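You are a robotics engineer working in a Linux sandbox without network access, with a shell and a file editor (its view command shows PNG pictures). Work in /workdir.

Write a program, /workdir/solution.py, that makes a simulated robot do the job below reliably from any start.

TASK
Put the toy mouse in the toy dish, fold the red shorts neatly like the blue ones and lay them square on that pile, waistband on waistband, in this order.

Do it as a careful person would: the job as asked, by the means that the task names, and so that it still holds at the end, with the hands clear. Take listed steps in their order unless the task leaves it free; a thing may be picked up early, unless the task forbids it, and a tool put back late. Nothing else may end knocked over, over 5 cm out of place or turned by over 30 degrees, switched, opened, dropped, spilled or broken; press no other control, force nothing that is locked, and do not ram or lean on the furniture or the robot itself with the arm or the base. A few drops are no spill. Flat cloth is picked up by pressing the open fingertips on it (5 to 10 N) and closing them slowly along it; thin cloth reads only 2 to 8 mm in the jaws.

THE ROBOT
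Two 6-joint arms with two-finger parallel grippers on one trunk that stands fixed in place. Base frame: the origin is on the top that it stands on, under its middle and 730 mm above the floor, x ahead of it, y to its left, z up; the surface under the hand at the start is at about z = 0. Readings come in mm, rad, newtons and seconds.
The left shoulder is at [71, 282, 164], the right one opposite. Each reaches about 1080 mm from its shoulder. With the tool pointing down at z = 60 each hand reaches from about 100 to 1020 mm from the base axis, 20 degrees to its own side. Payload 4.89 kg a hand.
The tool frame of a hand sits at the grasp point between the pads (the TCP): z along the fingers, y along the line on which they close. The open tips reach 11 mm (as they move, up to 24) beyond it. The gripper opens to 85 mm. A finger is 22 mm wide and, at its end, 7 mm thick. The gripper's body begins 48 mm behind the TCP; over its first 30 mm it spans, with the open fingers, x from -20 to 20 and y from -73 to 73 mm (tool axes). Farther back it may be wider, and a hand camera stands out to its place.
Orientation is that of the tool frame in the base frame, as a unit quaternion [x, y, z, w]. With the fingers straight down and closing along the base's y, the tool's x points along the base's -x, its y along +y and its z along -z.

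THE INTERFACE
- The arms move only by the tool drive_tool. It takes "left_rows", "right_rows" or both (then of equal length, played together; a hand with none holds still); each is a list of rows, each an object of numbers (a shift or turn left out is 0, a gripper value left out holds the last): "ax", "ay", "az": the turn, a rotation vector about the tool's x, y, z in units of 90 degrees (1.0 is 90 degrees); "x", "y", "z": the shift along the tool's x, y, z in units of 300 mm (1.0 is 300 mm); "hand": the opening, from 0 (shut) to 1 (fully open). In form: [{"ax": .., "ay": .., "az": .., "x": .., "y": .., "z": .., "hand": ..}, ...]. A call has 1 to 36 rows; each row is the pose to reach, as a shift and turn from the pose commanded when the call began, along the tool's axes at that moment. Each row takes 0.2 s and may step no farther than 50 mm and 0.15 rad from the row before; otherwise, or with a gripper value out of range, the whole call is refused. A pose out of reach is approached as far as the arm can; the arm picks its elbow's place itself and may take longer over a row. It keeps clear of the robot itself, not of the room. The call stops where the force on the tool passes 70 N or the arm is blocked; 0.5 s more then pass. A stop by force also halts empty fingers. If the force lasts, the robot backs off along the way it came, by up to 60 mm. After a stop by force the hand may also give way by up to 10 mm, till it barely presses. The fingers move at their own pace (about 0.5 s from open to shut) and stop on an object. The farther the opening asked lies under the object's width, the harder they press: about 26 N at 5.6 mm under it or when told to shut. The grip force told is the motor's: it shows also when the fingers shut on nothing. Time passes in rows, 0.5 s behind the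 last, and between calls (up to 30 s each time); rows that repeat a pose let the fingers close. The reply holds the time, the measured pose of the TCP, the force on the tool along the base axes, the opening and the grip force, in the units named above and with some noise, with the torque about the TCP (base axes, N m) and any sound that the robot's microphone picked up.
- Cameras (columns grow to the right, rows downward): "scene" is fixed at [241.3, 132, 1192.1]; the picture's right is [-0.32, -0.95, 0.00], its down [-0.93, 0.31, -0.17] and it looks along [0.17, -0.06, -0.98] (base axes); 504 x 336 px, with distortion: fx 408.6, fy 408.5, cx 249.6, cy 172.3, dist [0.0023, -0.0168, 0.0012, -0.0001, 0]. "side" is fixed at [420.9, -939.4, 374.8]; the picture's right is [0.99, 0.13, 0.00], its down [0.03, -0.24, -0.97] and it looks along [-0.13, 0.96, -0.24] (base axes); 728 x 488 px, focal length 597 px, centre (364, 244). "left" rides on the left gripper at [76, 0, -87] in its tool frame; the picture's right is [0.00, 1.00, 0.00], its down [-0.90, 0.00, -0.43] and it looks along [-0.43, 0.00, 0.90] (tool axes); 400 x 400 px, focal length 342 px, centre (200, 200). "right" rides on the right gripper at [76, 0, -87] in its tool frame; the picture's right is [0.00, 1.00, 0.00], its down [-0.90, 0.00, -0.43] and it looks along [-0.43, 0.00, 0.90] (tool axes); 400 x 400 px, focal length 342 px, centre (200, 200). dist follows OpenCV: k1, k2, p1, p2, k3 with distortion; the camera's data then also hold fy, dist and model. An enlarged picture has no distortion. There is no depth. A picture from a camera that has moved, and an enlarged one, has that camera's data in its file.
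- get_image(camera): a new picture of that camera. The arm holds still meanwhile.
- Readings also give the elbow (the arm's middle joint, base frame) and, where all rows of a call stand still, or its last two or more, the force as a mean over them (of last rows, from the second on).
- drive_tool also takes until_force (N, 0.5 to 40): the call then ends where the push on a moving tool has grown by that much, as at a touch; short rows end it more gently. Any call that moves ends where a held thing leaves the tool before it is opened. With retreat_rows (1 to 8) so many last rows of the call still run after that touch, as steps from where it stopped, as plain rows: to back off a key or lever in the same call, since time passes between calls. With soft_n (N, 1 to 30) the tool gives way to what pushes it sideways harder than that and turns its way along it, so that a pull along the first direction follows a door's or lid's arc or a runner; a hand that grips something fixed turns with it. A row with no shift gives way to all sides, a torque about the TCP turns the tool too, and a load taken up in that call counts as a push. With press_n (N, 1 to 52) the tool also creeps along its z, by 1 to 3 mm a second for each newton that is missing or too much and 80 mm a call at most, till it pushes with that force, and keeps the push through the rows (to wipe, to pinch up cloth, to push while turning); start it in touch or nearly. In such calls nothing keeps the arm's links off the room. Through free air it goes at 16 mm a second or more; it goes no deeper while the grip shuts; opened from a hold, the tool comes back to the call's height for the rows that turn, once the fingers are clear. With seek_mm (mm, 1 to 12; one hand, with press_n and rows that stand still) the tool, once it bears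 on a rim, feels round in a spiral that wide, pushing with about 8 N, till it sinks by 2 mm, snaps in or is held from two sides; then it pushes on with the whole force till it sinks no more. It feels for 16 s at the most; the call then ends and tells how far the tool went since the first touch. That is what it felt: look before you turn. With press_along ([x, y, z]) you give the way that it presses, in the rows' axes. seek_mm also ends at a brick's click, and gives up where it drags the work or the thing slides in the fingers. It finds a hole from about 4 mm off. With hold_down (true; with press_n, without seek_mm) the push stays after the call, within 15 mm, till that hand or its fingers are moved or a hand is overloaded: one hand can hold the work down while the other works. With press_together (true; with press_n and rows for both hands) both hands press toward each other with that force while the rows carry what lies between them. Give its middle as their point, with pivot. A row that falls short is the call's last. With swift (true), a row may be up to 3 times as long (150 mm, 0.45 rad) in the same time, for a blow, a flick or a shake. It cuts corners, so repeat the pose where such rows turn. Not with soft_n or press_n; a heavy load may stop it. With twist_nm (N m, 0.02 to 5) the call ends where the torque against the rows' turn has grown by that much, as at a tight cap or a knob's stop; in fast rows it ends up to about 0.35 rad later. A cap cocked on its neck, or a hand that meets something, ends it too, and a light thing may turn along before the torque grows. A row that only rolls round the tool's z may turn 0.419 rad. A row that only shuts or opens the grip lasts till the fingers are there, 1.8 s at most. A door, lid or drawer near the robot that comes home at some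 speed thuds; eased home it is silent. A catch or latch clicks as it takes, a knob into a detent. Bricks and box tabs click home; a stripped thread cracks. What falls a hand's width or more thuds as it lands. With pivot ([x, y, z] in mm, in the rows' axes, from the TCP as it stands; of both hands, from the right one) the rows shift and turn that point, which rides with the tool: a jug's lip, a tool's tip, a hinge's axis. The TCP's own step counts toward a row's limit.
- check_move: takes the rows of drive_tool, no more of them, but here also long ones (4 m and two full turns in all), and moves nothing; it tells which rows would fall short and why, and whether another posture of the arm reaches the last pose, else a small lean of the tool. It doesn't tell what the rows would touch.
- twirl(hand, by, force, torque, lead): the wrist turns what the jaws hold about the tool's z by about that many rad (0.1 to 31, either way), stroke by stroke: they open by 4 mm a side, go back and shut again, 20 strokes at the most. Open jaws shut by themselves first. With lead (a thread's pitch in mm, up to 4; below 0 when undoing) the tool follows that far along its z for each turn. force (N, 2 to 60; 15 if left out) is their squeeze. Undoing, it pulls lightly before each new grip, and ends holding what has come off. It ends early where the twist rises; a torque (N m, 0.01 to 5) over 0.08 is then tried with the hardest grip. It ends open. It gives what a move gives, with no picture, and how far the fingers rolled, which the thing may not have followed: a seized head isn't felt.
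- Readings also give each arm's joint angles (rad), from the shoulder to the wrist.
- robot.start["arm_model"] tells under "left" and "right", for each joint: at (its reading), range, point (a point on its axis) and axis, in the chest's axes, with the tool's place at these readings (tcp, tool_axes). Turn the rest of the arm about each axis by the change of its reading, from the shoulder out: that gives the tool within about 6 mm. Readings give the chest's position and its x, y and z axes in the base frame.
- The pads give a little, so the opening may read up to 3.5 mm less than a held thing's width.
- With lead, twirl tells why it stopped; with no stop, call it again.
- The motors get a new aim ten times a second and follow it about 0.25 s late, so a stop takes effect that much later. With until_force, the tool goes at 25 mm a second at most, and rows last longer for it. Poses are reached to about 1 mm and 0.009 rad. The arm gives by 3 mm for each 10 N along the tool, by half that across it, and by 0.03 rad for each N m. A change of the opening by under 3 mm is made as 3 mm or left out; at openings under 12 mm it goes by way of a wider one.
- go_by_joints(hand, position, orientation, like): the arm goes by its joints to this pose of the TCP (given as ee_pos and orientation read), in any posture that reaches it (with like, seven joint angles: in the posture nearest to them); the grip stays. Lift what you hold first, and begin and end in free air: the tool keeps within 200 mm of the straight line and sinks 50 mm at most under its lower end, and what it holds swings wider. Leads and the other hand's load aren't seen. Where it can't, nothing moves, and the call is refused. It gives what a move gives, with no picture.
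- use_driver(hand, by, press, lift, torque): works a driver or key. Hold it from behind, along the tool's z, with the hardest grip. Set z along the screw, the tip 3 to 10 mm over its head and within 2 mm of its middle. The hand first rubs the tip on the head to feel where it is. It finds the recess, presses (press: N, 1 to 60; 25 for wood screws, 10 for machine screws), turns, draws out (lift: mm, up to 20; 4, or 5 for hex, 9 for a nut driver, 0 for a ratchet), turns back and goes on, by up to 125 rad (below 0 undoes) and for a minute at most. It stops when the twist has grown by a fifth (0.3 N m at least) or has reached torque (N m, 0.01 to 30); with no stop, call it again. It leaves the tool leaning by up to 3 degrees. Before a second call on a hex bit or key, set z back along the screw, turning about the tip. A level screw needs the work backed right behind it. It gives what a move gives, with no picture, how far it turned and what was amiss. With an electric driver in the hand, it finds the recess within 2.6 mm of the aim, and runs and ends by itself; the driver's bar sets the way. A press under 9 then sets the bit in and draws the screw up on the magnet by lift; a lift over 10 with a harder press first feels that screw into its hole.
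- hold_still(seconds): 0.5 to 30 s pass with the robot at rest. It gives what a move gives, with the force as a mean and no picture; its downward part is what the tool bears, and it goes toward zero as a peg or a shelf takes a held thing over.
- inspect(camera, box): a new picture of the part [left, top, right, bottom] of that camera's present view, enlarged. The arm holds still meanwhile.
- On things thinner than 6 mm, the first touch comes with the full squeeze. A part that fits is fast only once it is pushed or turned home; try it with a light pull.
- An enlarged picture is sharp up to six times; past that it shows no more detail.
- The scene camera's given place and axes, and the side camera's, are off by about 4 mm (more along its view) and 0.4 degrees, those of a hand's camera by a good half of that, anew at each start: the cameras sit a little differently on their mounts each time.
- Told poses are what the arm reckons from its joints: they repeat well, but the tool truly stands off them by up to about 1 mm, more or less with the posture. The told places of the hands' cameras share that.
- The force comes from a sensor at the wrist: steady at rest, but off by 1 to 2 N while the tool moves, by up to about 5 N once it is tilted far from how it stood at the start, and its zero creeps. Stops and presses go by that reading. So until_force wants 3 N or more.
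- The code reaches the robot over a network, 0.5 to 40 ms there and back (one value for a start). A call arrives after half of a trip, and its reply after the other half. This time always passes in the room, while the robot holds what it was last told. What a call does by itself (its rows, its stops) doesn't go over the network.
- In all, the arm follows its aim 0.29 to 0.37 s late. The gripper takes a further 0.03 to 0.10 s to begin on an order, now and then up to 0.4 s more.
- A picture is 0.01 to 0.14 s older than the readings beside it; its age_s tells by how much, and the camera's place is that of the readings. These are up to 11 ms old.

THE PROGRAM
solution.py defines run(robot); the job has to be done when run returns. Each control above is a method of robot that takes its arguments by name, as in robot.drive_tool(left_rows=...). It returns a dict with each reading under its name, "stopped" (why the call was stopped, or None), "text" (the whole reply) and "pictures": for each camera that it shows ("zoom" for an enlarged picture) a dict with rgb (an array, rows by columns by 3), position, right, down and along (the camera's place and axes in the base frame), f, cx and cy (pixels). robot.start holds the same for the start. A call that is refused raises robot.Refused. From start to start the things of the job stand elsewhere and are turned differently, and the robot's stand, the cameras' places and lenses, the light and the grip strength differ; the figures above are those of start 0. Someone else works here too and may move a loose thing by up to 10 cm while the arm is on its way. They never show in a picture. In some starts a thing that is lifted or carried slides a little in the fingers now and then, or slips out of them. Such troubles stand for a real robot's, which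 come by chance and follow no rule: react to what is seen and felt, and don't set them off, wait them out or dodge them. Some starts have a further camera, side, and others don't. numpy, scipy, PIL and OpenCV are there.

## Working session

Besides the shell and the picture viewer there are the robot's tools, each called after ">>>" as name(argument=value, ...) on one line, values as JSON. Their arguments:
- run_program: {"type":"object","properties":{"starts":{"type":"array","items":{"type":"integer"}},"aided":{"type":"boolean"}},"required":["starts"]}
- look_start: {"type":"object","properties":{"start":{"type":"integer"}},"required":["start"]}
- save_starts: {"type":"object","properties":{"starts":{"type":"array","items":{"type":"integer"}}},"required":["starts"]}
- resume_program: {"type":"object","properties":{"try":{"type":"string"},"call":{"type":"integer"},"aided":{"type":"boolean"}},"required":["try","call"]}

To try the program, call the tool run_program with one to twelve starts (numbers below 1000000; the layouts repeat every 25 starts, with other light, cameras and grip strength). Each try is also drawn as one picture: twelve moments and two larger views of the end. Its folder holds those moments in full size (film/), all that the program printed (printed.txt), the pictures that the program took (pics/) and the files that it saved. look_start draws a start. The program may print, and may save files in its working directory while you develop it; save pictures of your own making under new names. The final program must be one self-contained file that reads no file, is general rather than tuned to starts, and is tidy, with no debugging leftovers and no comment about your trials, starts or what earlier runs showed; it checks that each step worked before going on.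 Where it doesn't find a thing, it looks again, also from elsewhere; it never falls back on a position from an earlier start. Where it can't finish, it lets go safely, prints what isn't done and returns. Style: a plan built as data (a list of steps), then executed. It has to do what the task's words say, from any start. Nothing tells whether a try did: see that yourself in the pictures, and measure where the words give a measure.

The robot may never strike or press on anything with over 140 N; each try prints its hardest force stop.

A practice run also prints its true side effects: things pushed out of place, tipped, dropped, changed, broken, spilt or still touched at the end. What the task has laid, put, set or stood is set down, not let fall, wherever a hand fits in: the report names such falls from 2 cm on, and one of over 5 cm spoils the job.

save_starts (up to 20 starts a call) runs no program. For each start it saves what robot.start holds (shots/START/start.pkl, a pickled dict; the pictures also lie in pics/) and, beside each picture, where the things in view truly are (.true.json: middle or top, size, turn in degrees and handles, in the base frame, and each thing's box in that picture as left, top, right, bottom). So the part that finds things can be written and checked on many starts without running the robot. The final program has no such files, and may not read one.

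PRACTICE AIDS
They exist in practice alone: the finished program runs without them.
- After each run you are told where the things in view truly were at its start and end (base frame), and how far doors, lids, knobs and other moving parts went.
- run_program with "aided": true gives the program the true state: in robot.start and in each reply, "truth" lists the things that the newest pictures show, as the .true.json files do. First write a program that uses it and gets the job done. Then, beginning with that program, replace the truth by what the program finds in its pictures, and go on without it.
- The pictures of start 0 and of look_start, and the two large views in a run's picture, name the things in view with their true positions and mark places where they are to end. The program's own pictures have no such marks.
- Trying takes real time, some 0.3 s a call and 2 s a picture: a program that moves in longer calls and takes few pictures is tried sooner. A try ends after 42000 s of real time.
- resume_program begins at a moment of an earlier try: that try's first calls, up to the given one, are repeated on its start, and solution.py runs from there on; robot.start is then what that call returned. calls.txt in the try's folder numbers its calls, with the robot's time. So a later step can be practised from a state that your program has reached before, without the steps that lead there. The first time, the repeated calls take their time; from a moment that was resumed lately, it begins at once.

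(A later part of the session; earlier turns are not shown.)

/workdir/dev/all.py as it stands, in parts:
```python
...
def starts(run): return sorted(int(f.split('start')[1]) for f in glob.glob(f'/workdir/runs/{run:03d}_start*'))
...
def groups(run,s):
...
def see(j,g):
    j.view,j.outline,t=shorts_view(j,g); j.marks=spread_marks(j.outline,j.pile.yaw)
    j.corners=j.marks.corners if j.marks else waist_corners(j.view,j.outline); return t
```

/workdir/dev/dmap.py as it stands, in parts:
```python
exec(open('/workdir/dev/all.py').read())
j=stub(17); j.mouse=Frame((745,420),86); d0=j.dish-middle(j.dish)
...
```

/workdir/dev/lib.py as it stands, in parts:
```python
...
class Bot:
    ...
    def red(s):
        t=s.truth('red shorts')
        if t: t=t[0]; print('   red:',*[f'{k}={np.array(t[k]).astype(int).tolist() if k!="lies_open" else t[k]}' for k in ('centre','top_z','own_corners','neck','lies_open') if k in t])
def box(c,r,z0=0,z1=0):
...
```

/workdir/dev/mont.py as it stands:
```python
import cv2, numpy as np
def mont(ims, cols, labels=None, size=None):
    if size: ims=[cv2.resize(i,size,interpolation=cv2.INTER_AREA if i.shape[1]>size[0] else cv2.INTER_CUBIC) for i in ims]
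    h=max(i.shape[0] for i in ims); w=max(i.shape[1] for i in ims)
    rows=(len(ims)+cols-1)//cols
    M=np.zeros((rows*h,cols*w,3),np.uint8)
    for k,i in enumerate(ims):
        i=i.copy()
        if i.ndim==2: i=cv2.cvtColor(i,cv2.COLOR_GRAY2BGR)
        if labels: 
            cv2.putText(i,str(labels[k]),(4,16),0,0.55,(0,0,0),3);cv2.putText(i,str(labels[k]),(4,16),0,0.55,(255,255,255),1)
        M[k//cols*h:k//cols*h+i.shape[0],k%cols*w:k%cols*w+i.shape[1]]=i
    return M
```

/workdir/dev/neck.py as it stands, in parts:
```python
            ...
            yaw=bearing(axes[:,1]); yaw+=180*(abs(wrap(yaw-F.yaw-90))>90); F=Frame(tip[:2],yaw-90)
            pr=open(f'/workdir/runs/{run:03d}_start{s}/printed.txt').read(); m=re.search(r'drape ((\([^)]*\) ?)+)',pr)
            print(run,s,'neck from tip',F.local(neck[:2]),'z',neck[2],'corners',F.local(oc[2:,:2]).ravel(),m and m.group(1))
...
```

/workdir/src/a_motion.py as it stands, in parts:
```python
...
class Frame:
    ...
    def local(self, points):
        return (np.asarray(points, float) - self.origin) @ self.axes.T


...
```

>>> run_program(starts=[71,96,55,80,70], aided=true)

```text
start 71: the program ran to its end; ended at 533 s after 286 calls; force stops 0; side effects: none; picture: runs/054_start71/film.png
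truly, at the start (base frame, mm): toy mouse middle [503.0, 955.0, 45.0], turned 127.0 degrees; toy dish top [512.0, 166.0, 4.0], turned 119.0 degrees; red shorts middle [368.0, 549.0, 34.0], its own corners (two of the hem, then the upper outer ends) [[414.0, 542.0, 1.0], [395.0, 670.0, 1.0], [292.0, 661.0, 5.0], [276.0, 512.0, 2.0]], the middle of its top edge [342.0, 623.0, 1.0], 18% lying open; toy dish middle [512.0, 166.0, 15.0], turned 119.0 degrees; folded blue shorts middle [462.0, 954.0, 24.0], turned 3.0 degrees; folded blue shorts middle [475.0, 936.0, 8.0], turned 0.0 degrees
truly, at the end (base frame, mm): toy mouse middle [509.0, 163.0, 17.0], turned -61.0 degrees; toy dish top [512.0, 166.0, 4.0], turned 119.0 degrees; red shorts middle [280.0, 426.0, 28.0], its own corners (two of the hem, then the upper outer ends) [[299.0, 291.0, 33.0], [184.0, 338.0, 4.0], [242.0, 525.0, 1.0], [257.0, 505.0, 28.0]], the middle of its top edge [199.0, 507.0, 3.0], 23% lying open; label feeder middle [384.0, -510.0, 40.0], turned 90.0 degrees; treat box middle [552.0, -555.0, 18.0], turned 93.0 degrees; toy fish middle [553.0, -465.0, 13.0], turned 175.0 degrees; catnip tin middle [655.0, -555.0, 20.0], turned 90.0 degrees
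Could not spread the shorts by their waistband: a move ended short (stopped in row 1 (left hand): the held thing left the tool; the commanded pose is now the measured one).
Could not bring both waist corners into view: the arms cannot make that move with the shorts.
Could not bring both waist corners into view: the arms cannot make that move with the shorts.
Could not bring both waist corners into view: the arms cannot make that move with the shorts.
Could not bring both waist corners into view: the arms cannot make that move with the shorts.
Could not bring both waist corners into view: the arms cannot make that move with the shorts.
Could not bring both waist corners into view: the arms cannot make that move with the shorts.
Could not bring both waist corners into view: the arms cannot make that move with the shorts.
Could not bring both waist corners into view: the arms cannot make that move with the shorts.
Could not bring both waist corners into view: the arms cannot make that move with the shorts.
Could not bring both waist corners into view: the arms cannot make that move with the shorts.
Could not bring both waist corners into view: the arms cannot make that move with the shorts.
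Could not bring both waist corners into view: the arms cannot make that move with the shorts.
Could not bring both waist corners into view: the arms cannot make that move with the shorts.
Stopped: it did not work to bring both waist corners into view.
Not done: fold the red shorts onto the pile.
Not done: make sure that the mouse is still in the dish.
move_m open_u (l2.4) spread (l4.8 r2.9) open_u open_u open_u open_u open_u open_u open_u open_u open_u open_u open_u open_u open_u
L21 r -193..60 w -563..-236 t533
real 1597 s

start 96: the program ran to its end; ended at 1215 s after 295 calls; force stops 0; side effects: none; picture: runs/054_start96/film.png
truly, at the start (base frame, mm): toy mouse middle [503.0, 955.0, 45.0], turned 127.0 degrees; toy dish top [512.0, 166.0, 4.0], turned 119.0 degrees; red shorts middle [368.0, 549.0, 34.0], its own corners (two of the hem, then the upper outer ends) [[414.0, 542.0, 1.0], [395.0, 670.0, 1.0], [292.0, 661.0, 5.0], [276.0, 512.0, 2.0]], the middle of its top edge [342.0, 623.0, 1.0], 18% lying open; toy dish middle [512.0, 166.0, 15.0], turned 119.0 degrees
truly, at the end (base frame, mm): toy mouse middle [513.0, 164.0, 17.0], turned -61.0 degrees; toy dish top [512.0, 166.0, 4.0], turned 119.0 degrees; red shorts middle [440.0, 923.0, 46.0], its own corners (two of the hem, then the upper outer ends) [[590.0, 1021.0, 33.0], [586.0, 1043.0, 39.0], [419.0, 997.0, 47.0], [415.0, 1006.0, 78.0]], the middle of its top edge [326.0, 890.0, 43.0], 27% lying open; label feeder middle [384.0, -510.0, 40.0], turned 90.0 degrees; treat box middle [552.0, -555.0, 18.0], turned 93.0 degrees; toy fish middle [553.0, -465.0, 13.0], turned 175.0 degrees; catnip tin middle [655.0, -555.0, 20.0], turned 90.0 degrees
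Could not bring both waist corners into view: no clear way for the arms.
Could not turn the waist over onto the legs: a move ended short (stopped in row 3 (left hand): the held thing left the tool; the commanded pose is now the measured one).
Could not bring both waist corners into view: the arms cannot make that move with the shorts.
Could not bring both waist corners into view: the arms cannot make that move with the shorts.
Could not bring both waist corners into view: the arms cannot make that move with the shorts.
Could not bring both waist corners into view: the arms cannot make that move with the shorts.
Could not bring both waist corners into view: the arms cannot make that move with the shorts.
Could not bring both waist corners into view: the arms cannot make that move with the shorts.
Could not bring both waist corners into view: the arms cannot make that move with the shorts.
Could not bring both waist corners into view: the arms cannot make that move with the shorts.
Could not bring both waist corners into view: the arms cannot make that move with the shorts.
Could not bring both waist corners into view: the arms cannot make that move with the shorts.
Could not bring both waist corners into view: the arms cannot make that move with the shorts.
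Could not bring both waist corners into view: the arms cannot make that move with the shorts.
Stopped: it did not work to bring both waist corners into view.
Not done: fold the red shorts onto the pile.
Not done: make sure that the mouse is still in the dish.
move_m open_u (l4.3) spread (l4.3 r2.7) close_ (l3.5) drape (l4.7 r2.7) (r3.1) (r3.1) draw_l (l5.9) open_u (l3.1 r2.0) turn_w (l2.3) open_u open_u open_u open_u open_u open_u open_u open_u open_u open_u open_u open_u
L21 r 8..309 w -16..256 t1215
real 5280 s

start 55: the program ran to its end; ended at 245 s after 153 calls; force stops 0; side effects: none; picture: runs/054_start55/film.png
truly, at the start (base frame, mm): toy mouse middle [387.0, 570.0, 45.0], turned 133.0 degrees; toy dish top [461.0, -193.0, 4.0], turned 77.0 degrees; red shorts middle [326.0, 190.0, 34.0], its own corners (two of the hem, then the upper outer ends) [[373.0, 187.0, 1.0], [344.0, 314.0, 1.0], [242.0, 297.0, 5.0], [238.0, 147.0, 2.0]], the middle of its top edge [295.0, 262.0, 1.0], 18% lying open; toy dish middle [461.0, -193.0, 15.0], turned 77.0 degrees
truly, at the end (base frame, mm): toy mouse middle [457.0, -188.0, 17.0], turned -103.0 degrees; toy dish top [461.0, -193.0, 4.0], turned 77.0 degrees; red shorts middle [326.0, 549.0, 42.0], its own corners (two of the hem, then the upper outer ends) [[467.0, 638.0, 34.0], [481.0, 642.0, 38.0], [361.0, 694.0, 44.0], [325.0, 669.0, 59.0]], the middle of its top edge [181.0, 667.0, 42.0], 30% lying open; folded blue shorts middle [346.0, 564.0, 24.0], turned 9.0 degrees; folded blue shorts middle [357.0, 549.0, 8.0], turned 7.0 degrees; toy fish middle [503.0, -815.0, 13.0], turned 175.0 degrees; label feeder middle [334.0, -860.0, 40.0], turned 90.0 degrees; pate can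 middle [605.0, -815.0, 17.0], turned 90.0 degrees
move_m open_u (l2.8) spread (l6.4 r3.6) close_ (l2.8) drape (l4.0 r4.8) (r7.6) (r5.2) turn_w (l5.2 r5.2) [5.2 5.2] [5.2 5.2]
L5 r -3..317 w 4..278 t244
real 1777 s

start 80: the program ran to its end; ended at 235 s after 143 calls; force stops 0; side effects: none; picture: runs/054_start80/film.png
truly, at the start (base frame, mm): toy mouse middle [387.0, 570.0, 45.0], turned 133.0 degrees; toy dish top [461.0, -193.0, 4.0], turned 77.0 degrees; red shorts middle [326.0, 190.0, 34.0], its own corners (two of the hem, then the upper outer ends) [[373.0, 187.0, 1.0], [344.0, 314.0, 1.0], [242.0, 297.0, 5.0], [238.0, 147.0, 2.0]], the middle of its top edge [295.0, 262.0, 1.0], 18% lying open; toy dish middle [461.0, -193.0, 15.0], turned 77.0 degrees
truly, at the end (base frame, mm): toy mouse middle [461.0, -186.0, 17.0], turned -102.0 degrees; toy dish top [461.0, -193.0, 4.0], turned 77.0 degrees; red shorts middle [330.0, 552.0, 43.0], its own corners (two of the hem, then the upper outer ends) [[472.0, 649.0, 34.0], [471.0, 654.0, 50.0], [361.0, 697.0, 47.0], [337.0, 664.0, 58.0]], the middle of its top edge [183.0, 665.0, 51.0], 29% lying open; folded blue shorts middle [346.0, 564.0, 24.0], turned 9.0 degrees; folded blue shorts middle [357.0, 549.0, 8.0], turned 7.0 degrees; toy fish middle [503.0, -815.0, 13.0], turned 175.0 degrees; label feeder middle [334.0, -860.0, 40.0], turned 90.0 degrees; pate can middle [605.0, -815.0, 17.0], turned 90.0 degrees
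move_m open_u (l2.4) spread (l2.9 r4.0) close_ (l2.4) drape (l4.0 r4.8) (r5.6) turn_w (l4.8 r6.1) [4.5 5.6] [4.5 4.5]
L5 r 3..307 w 4..269 t235
real 1666 s

start 70: the program ran to its end; ended at 856 s after 486 calls; force stops 3, the hardest at 118 N; side effects: none; picture: runs/054_start70/film.png
truly, at the start (base frame, mm): toy mouse middle [717.0, 453.0, 45.0], turned 76.0 degrees; toy dish top [296.0, -122.0, 4.0], turned 25.0 degrees; red shorts middle [371.0, 241.0, 34.0], its own corners (two of the hem, then the upper outer ends) [[391.0, 199.0, 1.0], [487.0, 288.0, 1.0], [420.0, 368.0, 5.0], [289.0, 295.0, 2.0]], the middle of its top edge [417.0, 304.0, 1.0], 18% lying open; toy dish middle [296.0, -122.0, 15.0], turned 25.0 degrees; folded blue shorts middle [690.0, 484.0, 24.0], turned -48.0 degrees; folded blue shorts middle [682.0, 463.0, 8.0], turned -50.0 degrees
truly, at the end (base frame, mm): toy mouse middle [285.0, -110.0, 17.0], turned 41.0 degrees; toy dish top [309.0, -116.0, 4.0], turned 31.0 degrees; red shorts middle [560.0, 109.0, 15.0], its own corners (two of the hem, then the upper outer ends) [[370.0, -99.0, 11.0], [802.0, 254.0, 34.0], [585.0, 323.0, 5.0], [582.0, 97.0, 66.0]], the middle of its top edge [605.0, 167.0, 14.0], 45% lying open; folded blue shorts middle [671.0, 489.0, 24.0], turned -54.0 degrees
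Could not carry the mouse to the dish: a move ended short (stopped in row 14 (left hand): the held thing left the tool; the commanded pose is now the measured one).
Could not bring both waist corners into view: the right hand has no hold of the shorts.
Could not bring both waist corners into view: the left hand has no hold of the shorts.
Could not bring both waist corners into view: a move ended short (stopped in row 3 (right hand): the force on the tool passed its limit at 104 N (the readings are from after the stop); the commanded pose is now the measured one).
Could not bring both waist corners into view: a move ended short (stopped in row 16 (right hand): the force on the tool passed its limit at 80 N (the readings are from after the stop); the commanded pose is now the measured one).
Could not bring both waist corners into view: a move ended short (stopped in row 3 (right hand): the force on the tool passed its limit at 118 N (the readings are from after the stop); the commanded pose is now the measured one).
Could not bring both waist corners into view: a move ended short (stopped in row 1 (right hand): the held thing left the tool; the commanded pose is now the measured one).
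Could not bring both waist corners into view: a move ended short (stopped in row 4 (right hand): the held thing left the tool; the commanded pose is now the measured one).
Stopped: it did not work to bring both waist corners into view.
Not done: fold the red shorts onto the pile.
Not done: make sure that the mouse is still in the dish.
move_m move_m open_u (l3.1) spread (l9.1 r4.1) close_ (r3.1) drape (l4.1 r8.4) (r7.9) (r6.5) turn_w (l6.7 r7.9) [6.7 7.7] [5.5 3.6] open_u (l4.3 r0.0) (r0.0) (r0.0) open_u (l6.5 r1.9) open_u (l3.1 r2.4) open_u (l1.9 r3.6) open_u open_u (l2.4 r4.8) open_u (l0.0 r4.8) (l2.4) open_u open_u (l4.8 r3.6) open_u (l8.9 r4.1) spread (l4.1 r2.4) open_u (l3.1 r3.1) open_u (l2.9 r31.9) open_u
L20 r 159..480 w -523..96 t856
real 6260 s
```

```bash
cd /workdir && FROM=2 PX=290 python3 dev/last.py 6 54:70; sed -n '/STEP turn_waist/,$p' runs/054_start70/log.txt | grep -v -E "^red|<look|glance" | grep -B4 -A2 -E "passed its limit|left the tool" | cut -c1-210
```

```text
198 t324.6(2312) pinch<pinched<take  | l [679, 660, 36, 133, 1, 1] F[-0.5  0.3  8. ] o30.0 | r [520, 513, 45, 133, 24, 26] F[ 2.8  0.1 10. ] o30.0
199 t326.7(2344) pinch<pinched<take  | l [680, 660, 37, 133, 1, 1] F[ 1.  -1.7  6.9] o16.1 | r [520, 513, 44, 133, 24, 26] F[ 2.2 -0.8  8.6] o17.3
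200 t328.2(2369) pinch<pinched<take  | l [679, 659, 59, 133, 0, 1] F[ 0.2  0.3 -0.4] o6.5 | r [520, 512, 64, 133, 24, 26] F[ 2.2 -0.4  0. ] o1.9
201 t332.1(2421) hang_and_lay<lay_out<shake_out  | l [605, 607, 537, 132, 7, 1] F[ 0.  -0.2 -1.3] o6.5 | r [453, 469, 535, 132, 22, 57] F[ 5.   0.7 -0.5] o1.9
202 t334.3(2442) widen<tauten<hang_and_lay stopped in row 2 (left hand): the held thing left the tool;  | l [629, 630, 537, 132, 13, 4] F[-0.5 -1.3 -0.7] o0.0 | r [430, 447, 535, 133, 12, 55] F[ 4.6  1.2 -1. ] 
203 t335.2(2450) widen<tauten<hang_and_lay  | l [633, 633, 537, 132, 14, 5] F[-0.8 -0.8 -0.1] o0.0 | r [426, 443, 535, 132, 12, 53] F[ 4.8  1.7 -0.6] o1.9
204 t342.2(2529) put_back<carry_out  | l [680, 660, 38, 133, 1, 1] F[0.1 0.  0.2] o0.0 | r [520, 513, 57, 133, 25, 26] F[ 1.5 -3.4 18.7] o1.9
--
296 t502.3(3477) pinch<pinched<take  | l [559, 53, 1, 136, 0, 0] F[-1.1 -1.4  8.7] o30.7 | r [340, -173, 3, 136, 0, 0] F[-1.4 -1.2  8.5] o30.5
297 t504.4(3499) pinch<pinched<take  | l [559, 53, 2, 136, 0, 0] F[-1.4  0.6  7.6] o16.8 | r [340, -173, 4, 136, 0, 0] F[-1.1  0.   8.7] o16.1
298 t506.6(3520) pinch<pinched<take  | l [558, 54, 24, 136, 0, 0] F[-0.1  0.  -1. ] o2.4 | r [339, -174, 26, 136, 0, 0] F[ 0.1  1.1 -3.1] o4.8
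299 t510.5(3558) hang_and_lay<lay_out<shake_out  | l [519, 165, 537, 135, 0, 0] F[ 0.3 -0.4 -3.4] o2.4 | r [302, -50, 536, 135, 0, 0] F[-0.1  0.5 -3.7] o4.8
300 t512.7(3581) widen<tauten<hang_and_lay stopped in row 1 (right hand): the held thing left the tool; | l [540, 185, 537, 135, 0, 0] F[-0.8 -1.4 -1.9] o2.4 | r [282, -71, 534, 135, 0, -1] F[ 1.7  1.5 -3.1] o4
301 t513.5(3591) widen<tauten<hang_and_lay  | l [541, 186, 537, 135, 0, 0] F[-1.4 -1.2 -2.2] o2.4 | r [281, -72, 534, 135, 0, -1] F[ 2.4  2.1 -3.4] o4.8
302 t514.4(3598) widen<tauten<hang_and_lay  | l [543, 188, 537, 135, 0, 0] F[-2.8 -2.4 -2.6] o2.4 | r [279, -74, 534, 135, 0, -1] F[ 2.   3.4 -3.3] o4.8
--
456 t789.5(5651) pinch<pinched<take  | l [566, 325, 4, 153, 0, 0] F[ 0.  -0.3  5.6] o30.5 | r [338, -114, 8, 152, 0, 1] F[-2.1 -1.   6.2] o34.8
457 t800.1(5827) pinch<pinched<take  | l [567, 325, 4, 153, 0, 0] F[2.1 0.3 5.5] o16.3 | r [338, -114, 7, 153, 0, 0] F[-2.2 -1.2  6.7] o32.4
458 t801.6(5848) pinch<pinched<take  | l [566, 325, 27, 153, 0, 1] F[ 1.1  0.  -0.6] o2.9 | r [338, -114, 30, 153, 0, 0] F[-0.3  1.1 -0.6] o31.9
459 t802.7(5859) pinch_anew<take<lay_out  | l [566, 325, 27, 153, 0, 1] F[ 1.1  0.1 -0.6] o2.9 | r [338, -113, 14, 153, 0, 0] F[-0.6  0.8  0.3] o31.9
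460 t804.0(5873) grip<pinch_anew<take stopped in row 1 (right hand): the held thing left the tool; | l [566, 325, 27, 153, 0, 1] F[ 1.1  0.2 -0.8] o2.9 | r [338, -113, 14, 153, 0, 0] F[-0.6  0.7  0.4] o30.5
RELEASE ('left', 'right') [2.9, 30.5] span 494
461 t805.3(5886) grip<release<release  | l [566, 325, 27, 153, 0, 1] F[ 1.   0.5 -0.5] o46.3 | r [338, -113, 13, 153, 0, 0] F[-0.3  1.4 -0.9] o46.1
--
470 t822.6(5930) approach<take<lay_out  | l [574, 323, 3, 150, 0, 1] F[-0.2 -1.   8.1] o30.0 | r [341, -79, 10, 150, 0, 0] F[0.7 0.2 6.1] o36.5
473 t824.4(5952) pinch<pinched<take  | l [574, 322, 3, 150, 0, 0] F[ 0.  -0.9  8.4] o30.0 | r [340, -79, 7, 150, 0, 0] F[-1.2 -0.7  4.5] o34.3
474 t825.5(5965) pinch<pinched<take  | l [574, 322, 3, 150, 0, 0] F[ 0.2 -0.1  7.1] o30.0 | r [340, -79, 6, 150, 0, 0] F[-0.8 -1.   5.2] o34.8
475 t836.2(6114) pinch<pinched<take  | l [574, 323, 4, 150, 0, 0] F[ 2.7 -1.   6.2] o16.8 | r [340, -79, 4, 150, 0, 0] F[-0.4 -0.2  6.3] o31.9
476 t838.3(6150) pinch<pinched<take stopped in row 4 (right hand): the held thing left the tool; | l [573, 323, 26, 150, 0, 1] F[ 1.  -0.9 -0.1] o2.4 | r [340, -79, 27, 150, 0, 0] F[-0.7 -0.1 -0.5] o0.0
477 t839.8(6171) put_back<carry_out  | l [574, 323, 5, 150, 0, 0] F[0.4 0.  3.7] o2.4 | r [340, -79, 6, 150, 0, 0] F[-2.  -0.8  7.7] o0.0
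RELEASE ('left', 'right') [2.4, 0.0] span 465
```

View /workdir/v/a.png

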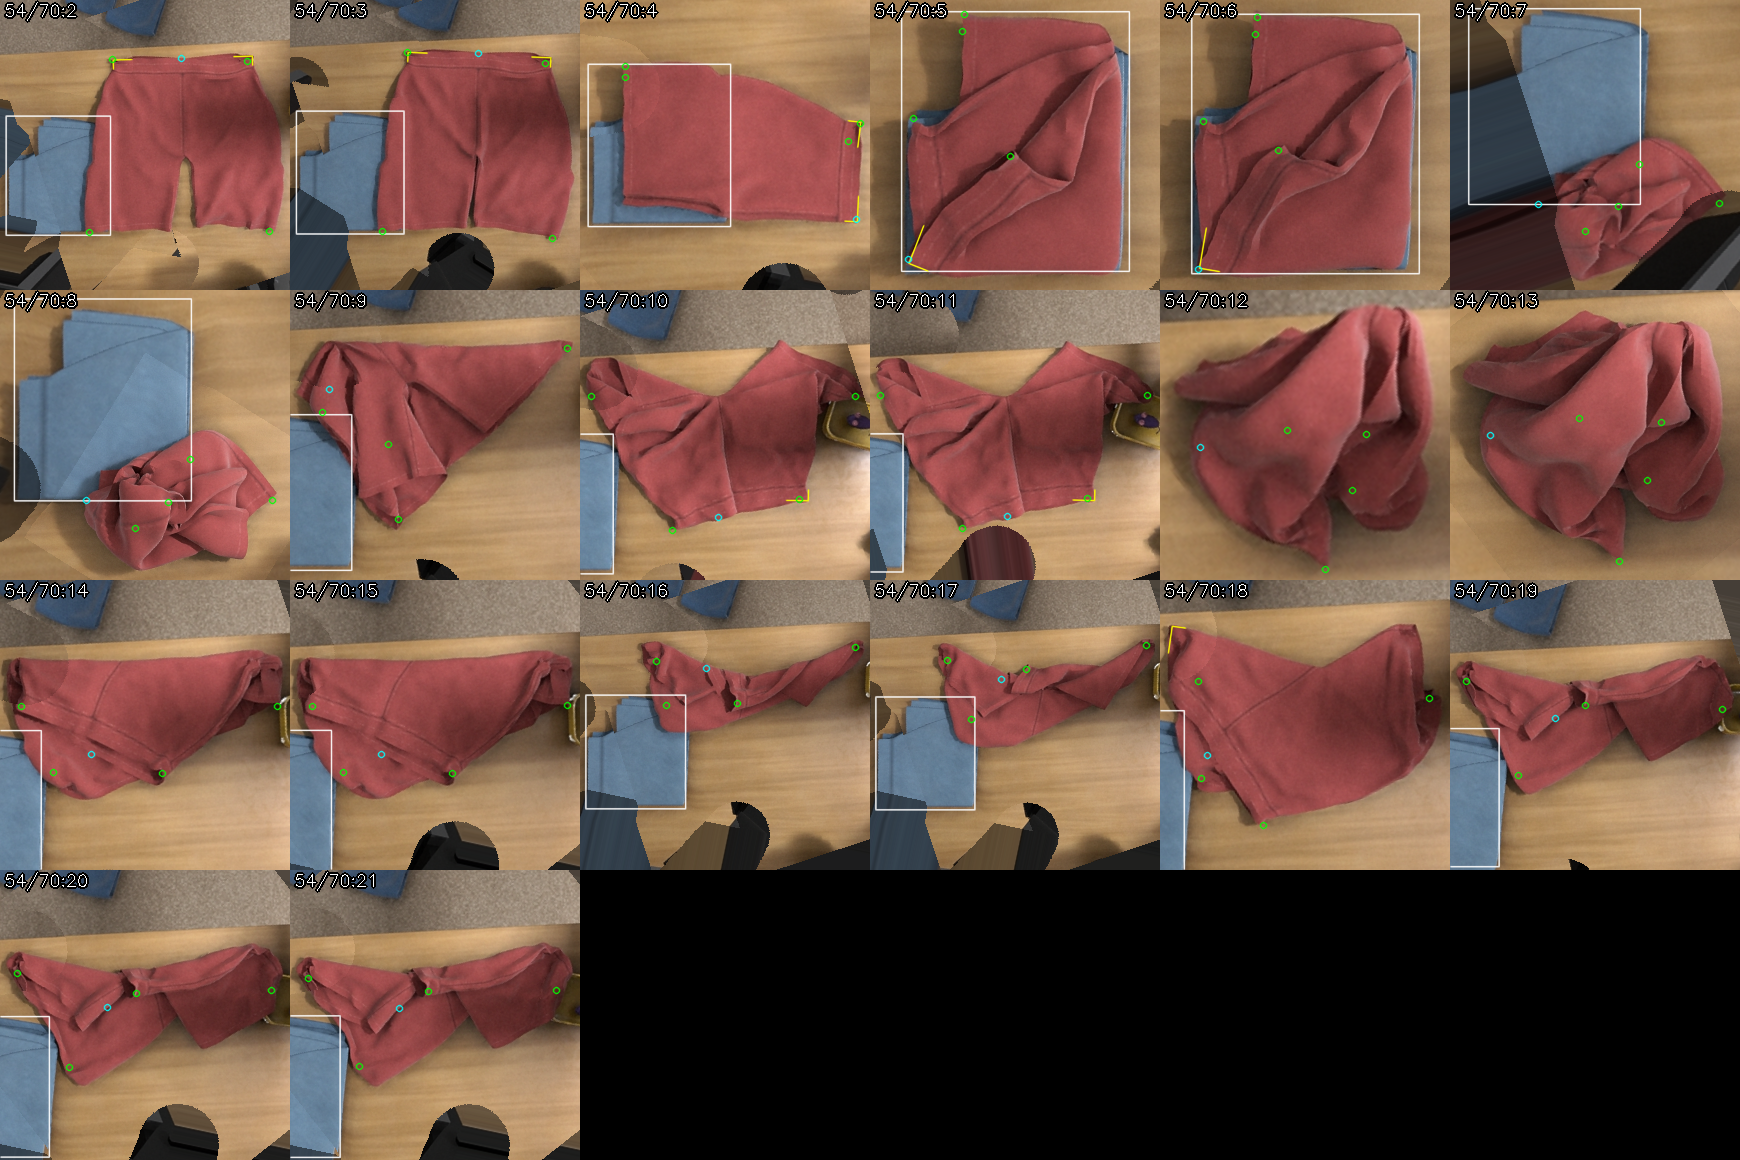

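```bash
cd /workdir && grep -B1 "force on the tool passed" runs/054_start70/log.txt | sed 's/stopped in row.*passed[^|]*/STOP /' | cut -c1-190; cat > dev/off.py <<'E'
exec(open('/workdir/dev/all.py').read())
import re
for run,ss in [(36,[14]),(38,[6]),(41,starts(41)),(52,[7]),(53,starts(53)),(54,[55,70,80])] if len(sys.argv)<2 else [(int(r),starts(int(r))) for r in sys.argv[1:]]:
  for s in ss:
    j,G=groups(run,s); names=[g[0] for g in G]
    if 'drape' not in names: continue
    k=names.index('drape'); t0=see(j,G[k-1][1]); F=j.marks.frame
    c=F.local(np.array(t0['own_corners'])[2:,:2]); c=c[np.argsort(-c[:,1])]
    tr=lambda g:[p['truth'] for p in g if p['truth']][0]
    t=tr(G[k][1]); own=np.array(t['own_corners'])[2:]; own=own[np.argsort(-F.local(np.array(t0['own_corners'])[2:,:2])[:,1])]; q=j.pile.local(own[:,:2])
    txt=open(f'/workdir/runs/{run:03d}_start{s}/printed.txt').read(); m=re.search(r'drape (\(.*?)(turn_w \S+ \S+|open_u|draw_l)',txt)
    e=''
    if k+1<len(G) and names[k+1]=='turn_waist':
        o=np.array(tr(G[k+1][1])['own_corners'])[2:]; o=o[np.argsort(o[:,2])]; e=j.pile.local(o[:,:2]).round().astype(int).ravel()
    print(run,s,'spread: neck %+.0f corners %.0f %.0f'%(F.local(t0['neck'][:2])[1],*c[:,1]),'| left r%.0f z%.0f right r%.0f z%.0f off %+.0f neck r%.0f'%(q[0,0],own[0,2],q[1,0],own[1,2],q[0,0]-q[1,0],j.pile.local(t['neck'][:2])[0]),'| end',e,m.group(1),m.group(2)[7:])
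E
python3 dev/off.py
```

```text
282 t481.4(3408) travel<take<lay_out  | l [822, 175, 111, 126, 0, 0] F[0.1 0.3 0.2] o30.5 | r [351, -170, 110, 126, 0, 0] F[-0.7  0.7 -0.3] o30.5
283 t482.7(3414) approach<take<lay_out STOP | l [823, 176, 27, 126, 0, 0] F[ 0.4  0.4 -0.6] o30.5 | r [351, -168, 28, 126, 0, 1] F[-0.6  0.8  0.8] o34.1
--
302 t514.4(3598) widen<tauten<hang_and_lay  | l [543, 188, 537, 135, 0, 0] F[-2.8 -2.4 -2.6] o2.4 | r [279, -74, 534, 135, 0, -1] F[ 2.   3.4 -3.3] o4.8
303 t518.2(3635) hang_and_lay<lay_out<shake_out STOP | l [461, 457, 540, 132, 9, 9] F[-0.5 -0.5 -2.5] o2.4 | r [218, 203, 542, 135, -4, 11] F[20.5 -6.8 -0.1] o15.6
--
351 t605.8(4268) travel<take<lay_out  | l [620, 322, 143, 151, 0, 0] F[ 0.6  0.3 -0.7] o30.5 | r [377, -113, 111, 151, 0, 0] F[ 0.   0.7 -0.2] o31.7
352 t607.1(4274) approach<take<lay_out STOP | l [621, 322, 59, 151, 0, 0] F[0.  0.2 0.1] o30.5 | r [378, -113, 28, 151, -1, 0] F[1.2 1.3 1.5] o32.4
36 14 spread: neck +1 corners 188 -166 | left r183 z33 right r155 z1 off +28 neck r-7 | end [198 239 117 124] (l4.0 r8.0) (r6.8)  (l4.8 r8.4)
38 6 spread: neck -4 corners 187 -167 | left r166 z32 right r130 z1 off +35 neck r-22 | end [204 255  57  82] (l3.9 r9.6) (r9.3) (r6.3)  (l7.2 r9.6)
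41 2 spread: neck -0 corners 187 -169 | left r197 z35 right r179 z1 off +17 neck r10 | end [183 256 162 237] (l4.0 r6.8)  (l5.2 r6.8)
41 6 spread: neck -3 corners 187 -171 | left r185 z36 right r167 z1 off +19 neck r-0 | end [187 255 163 237] (l3.9 r8.1) (r7.5) (r5.1)  (l5.1 r5.1)
41 7 spread: neck +3 corners 177 -167 | left r199 z39 right r170 z1 off +29 neck r13 | end [195 262 159 250] (l4.1 r7.1)  (l4.8 r4.8)
41 10 spread: neck -4 corners 186 -167 | left r182 z36 right r174 z1 off +7 neck r-4 | end [184 260 172 234] (l4.0 r7.6) (r6.7)  (l4.8 r5.7)
41 17 spread: neck -7 corners 185 -158 | left r194 z47 right r161 z1 off +33 neck r12 | end [176 266 140 242] (l3.5 r4.5)  (l5.2 r5.5)
41 30 spread: neck +15 corners 190 -166 | left r212 z28 right r167 z1 off +45 neck r25 | end  (l4.0 r7.2)  
41 33 spread: neck +1 corners 187 -173 | left r196 z36 right r171 z1 off +25 neck r7 | end [196 257 162 245] (l4.0 r8.4) (r6.8)  (l4.3 r6.8)
41 37 spread: neck -2 corners 184 -176 | left r191 z39 right r170 z1 off +21 neck r4 | end [183 270 155 246] (l4.0 r6.4)  (l4.8 r6.4)
41 44 spread: neck +4 corners 186 -169 | left r200 z36 right r170 z1 off +30 neck r13 | end [192 264 157 256] (l4.5 r7.0)  (l5.1 r4.5)
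41 45 spread: neck +4 corners 190 -166 | left r200 z30 right r157 z1 off +42 neck r10 | end [190 251 148 232] (l4.0 r7.8) (r8.4) (r6.5)  (l8.1 r5.9)
41 48 spread: neck +5 corners 189 -172 | left r196 z34 right r160 z1 off +37 neck r6 | end [196 265 161 247] (l6.8 r8.4) (r7.6) (r5.7)  (l4.6 r7.6)
41 49 spread: neck +3 corners 195 -161 | left r205 z27 right r159 z1 off +47 neck r12 | end [195 260 154 248] (l5.3 r8.8) (r7.9) (r7.3)  (l4.8 r4.8)
52 7 spread: neck +0 corners 181 -170 | left r206 z34 right r163 z5 off +43 neck r19 | end [184 261 150 176] (l4.1 r7.1)  (l7.1 r6.8)
53 50 spread: neck +1 corners 189 -169 | left r207 z36 right r180 z1 off +27 neck r17 | end [192 258 162 243] (l5.1 r5.1)  (l6.5 r5.1)
53 51 spread: neck +5 corners 176 -165 | left r205 z35 right r172 z1 off +33 neck r16 | end [198 265 164 248] (l4.7 r7.1)  (l5.3 r5.3)
53 53 spread: neck +5 corners 187 -168 | left r197 z34 right r172 z1 off +25 neck r11 | end [195 266 159 233] (l3.6 r7.5) (r6.4)  (l4.0 r4.8)
53 54 spread: neck -1 corners 186 -169 | left r197 z34 right r175 z1 off +22 neck r8 | end [184 262 163 243] (l4.8 r5.3)  (l5.3 r5.6)
53 59 spread: neck -6 corners 186 -171 | left r188 z37 right r180 z1 off +8 neck r6 | end [ 173 -231  184 -245] (l4.0 r8.0) (r7.2)  (l5.2 r5.6)
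53 61 spread: neck -2 corners 187 -169 | left r207 z34 right r174 z1 off +33 neck r19 | end [206 267 162 234] (l4.0 r6.8)  (l5.9 r6.5)
53 63 spread: neck -5 corners 186 -170 | left r197 z36 right r179 z1 off +18 neck r10 | end [184 270 157 245] (l4.2 r7.2)  (l4.9 r7.2)
53 64 spread: neck +0 corners 185 -170 | left r188 z37 right r172 z1 off +16 neck r2 | end [184 257 153 246] (l3.7 r8.7) (r5.3)  (l5.6 r6.8)
53 65 spread: neck -3 corners 184 -168 | left r205 z34 right r171 z1 off +34 neck r16 | end [191 267 155 237] (l3.5 r6.8)  (l4.8 r6.0)
53 66 spread: neck -3 corners 186 -166 | left r200 z31 right r170 z1 off +30 neck r10 | end [197 266 165 242] (l4.8 r5.6)  (l6.8 r6.4)
53 68 spread: neck -2 corners 189 -170 | left r197 z35 right r167 z1 off +30 neck r7 | end [191 268 159 242] (l3.8 r5.8)  (l5.1 r4.8)
53 72 spread: neck -6 corners 183 -175 | left r185 z35 right r183 z1 off +2 neck r5 | end [185 269 173 242] (l3.9 r7.6) (r6.0)  (l5.3 r4.8)
54 55 spread: neck +10 corners 192 -166 | left r198 z22 right r150 z1 off +47 neck r13 | end [195 266 155 247] (l4.0 r4.8) (r7.6) (r5.2)  (l5.2 r5.2)
54 70 spread: neck +2 corners 186 -172 | left r200 z24 right r166 z2 off +35 neck r14 | end [186 263 141 146] (l4.1 r8.4) (r7.9) (r6.5)  (l6.7 r7.9)
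54 80 spread: neck +11 corners 188 -169 | left r195 z29 right r164 z1 off +30 neck r12 | end [193 268 164 240] (l4.0 r4.8) (r5.6)  (l4.8 r6.1)
```

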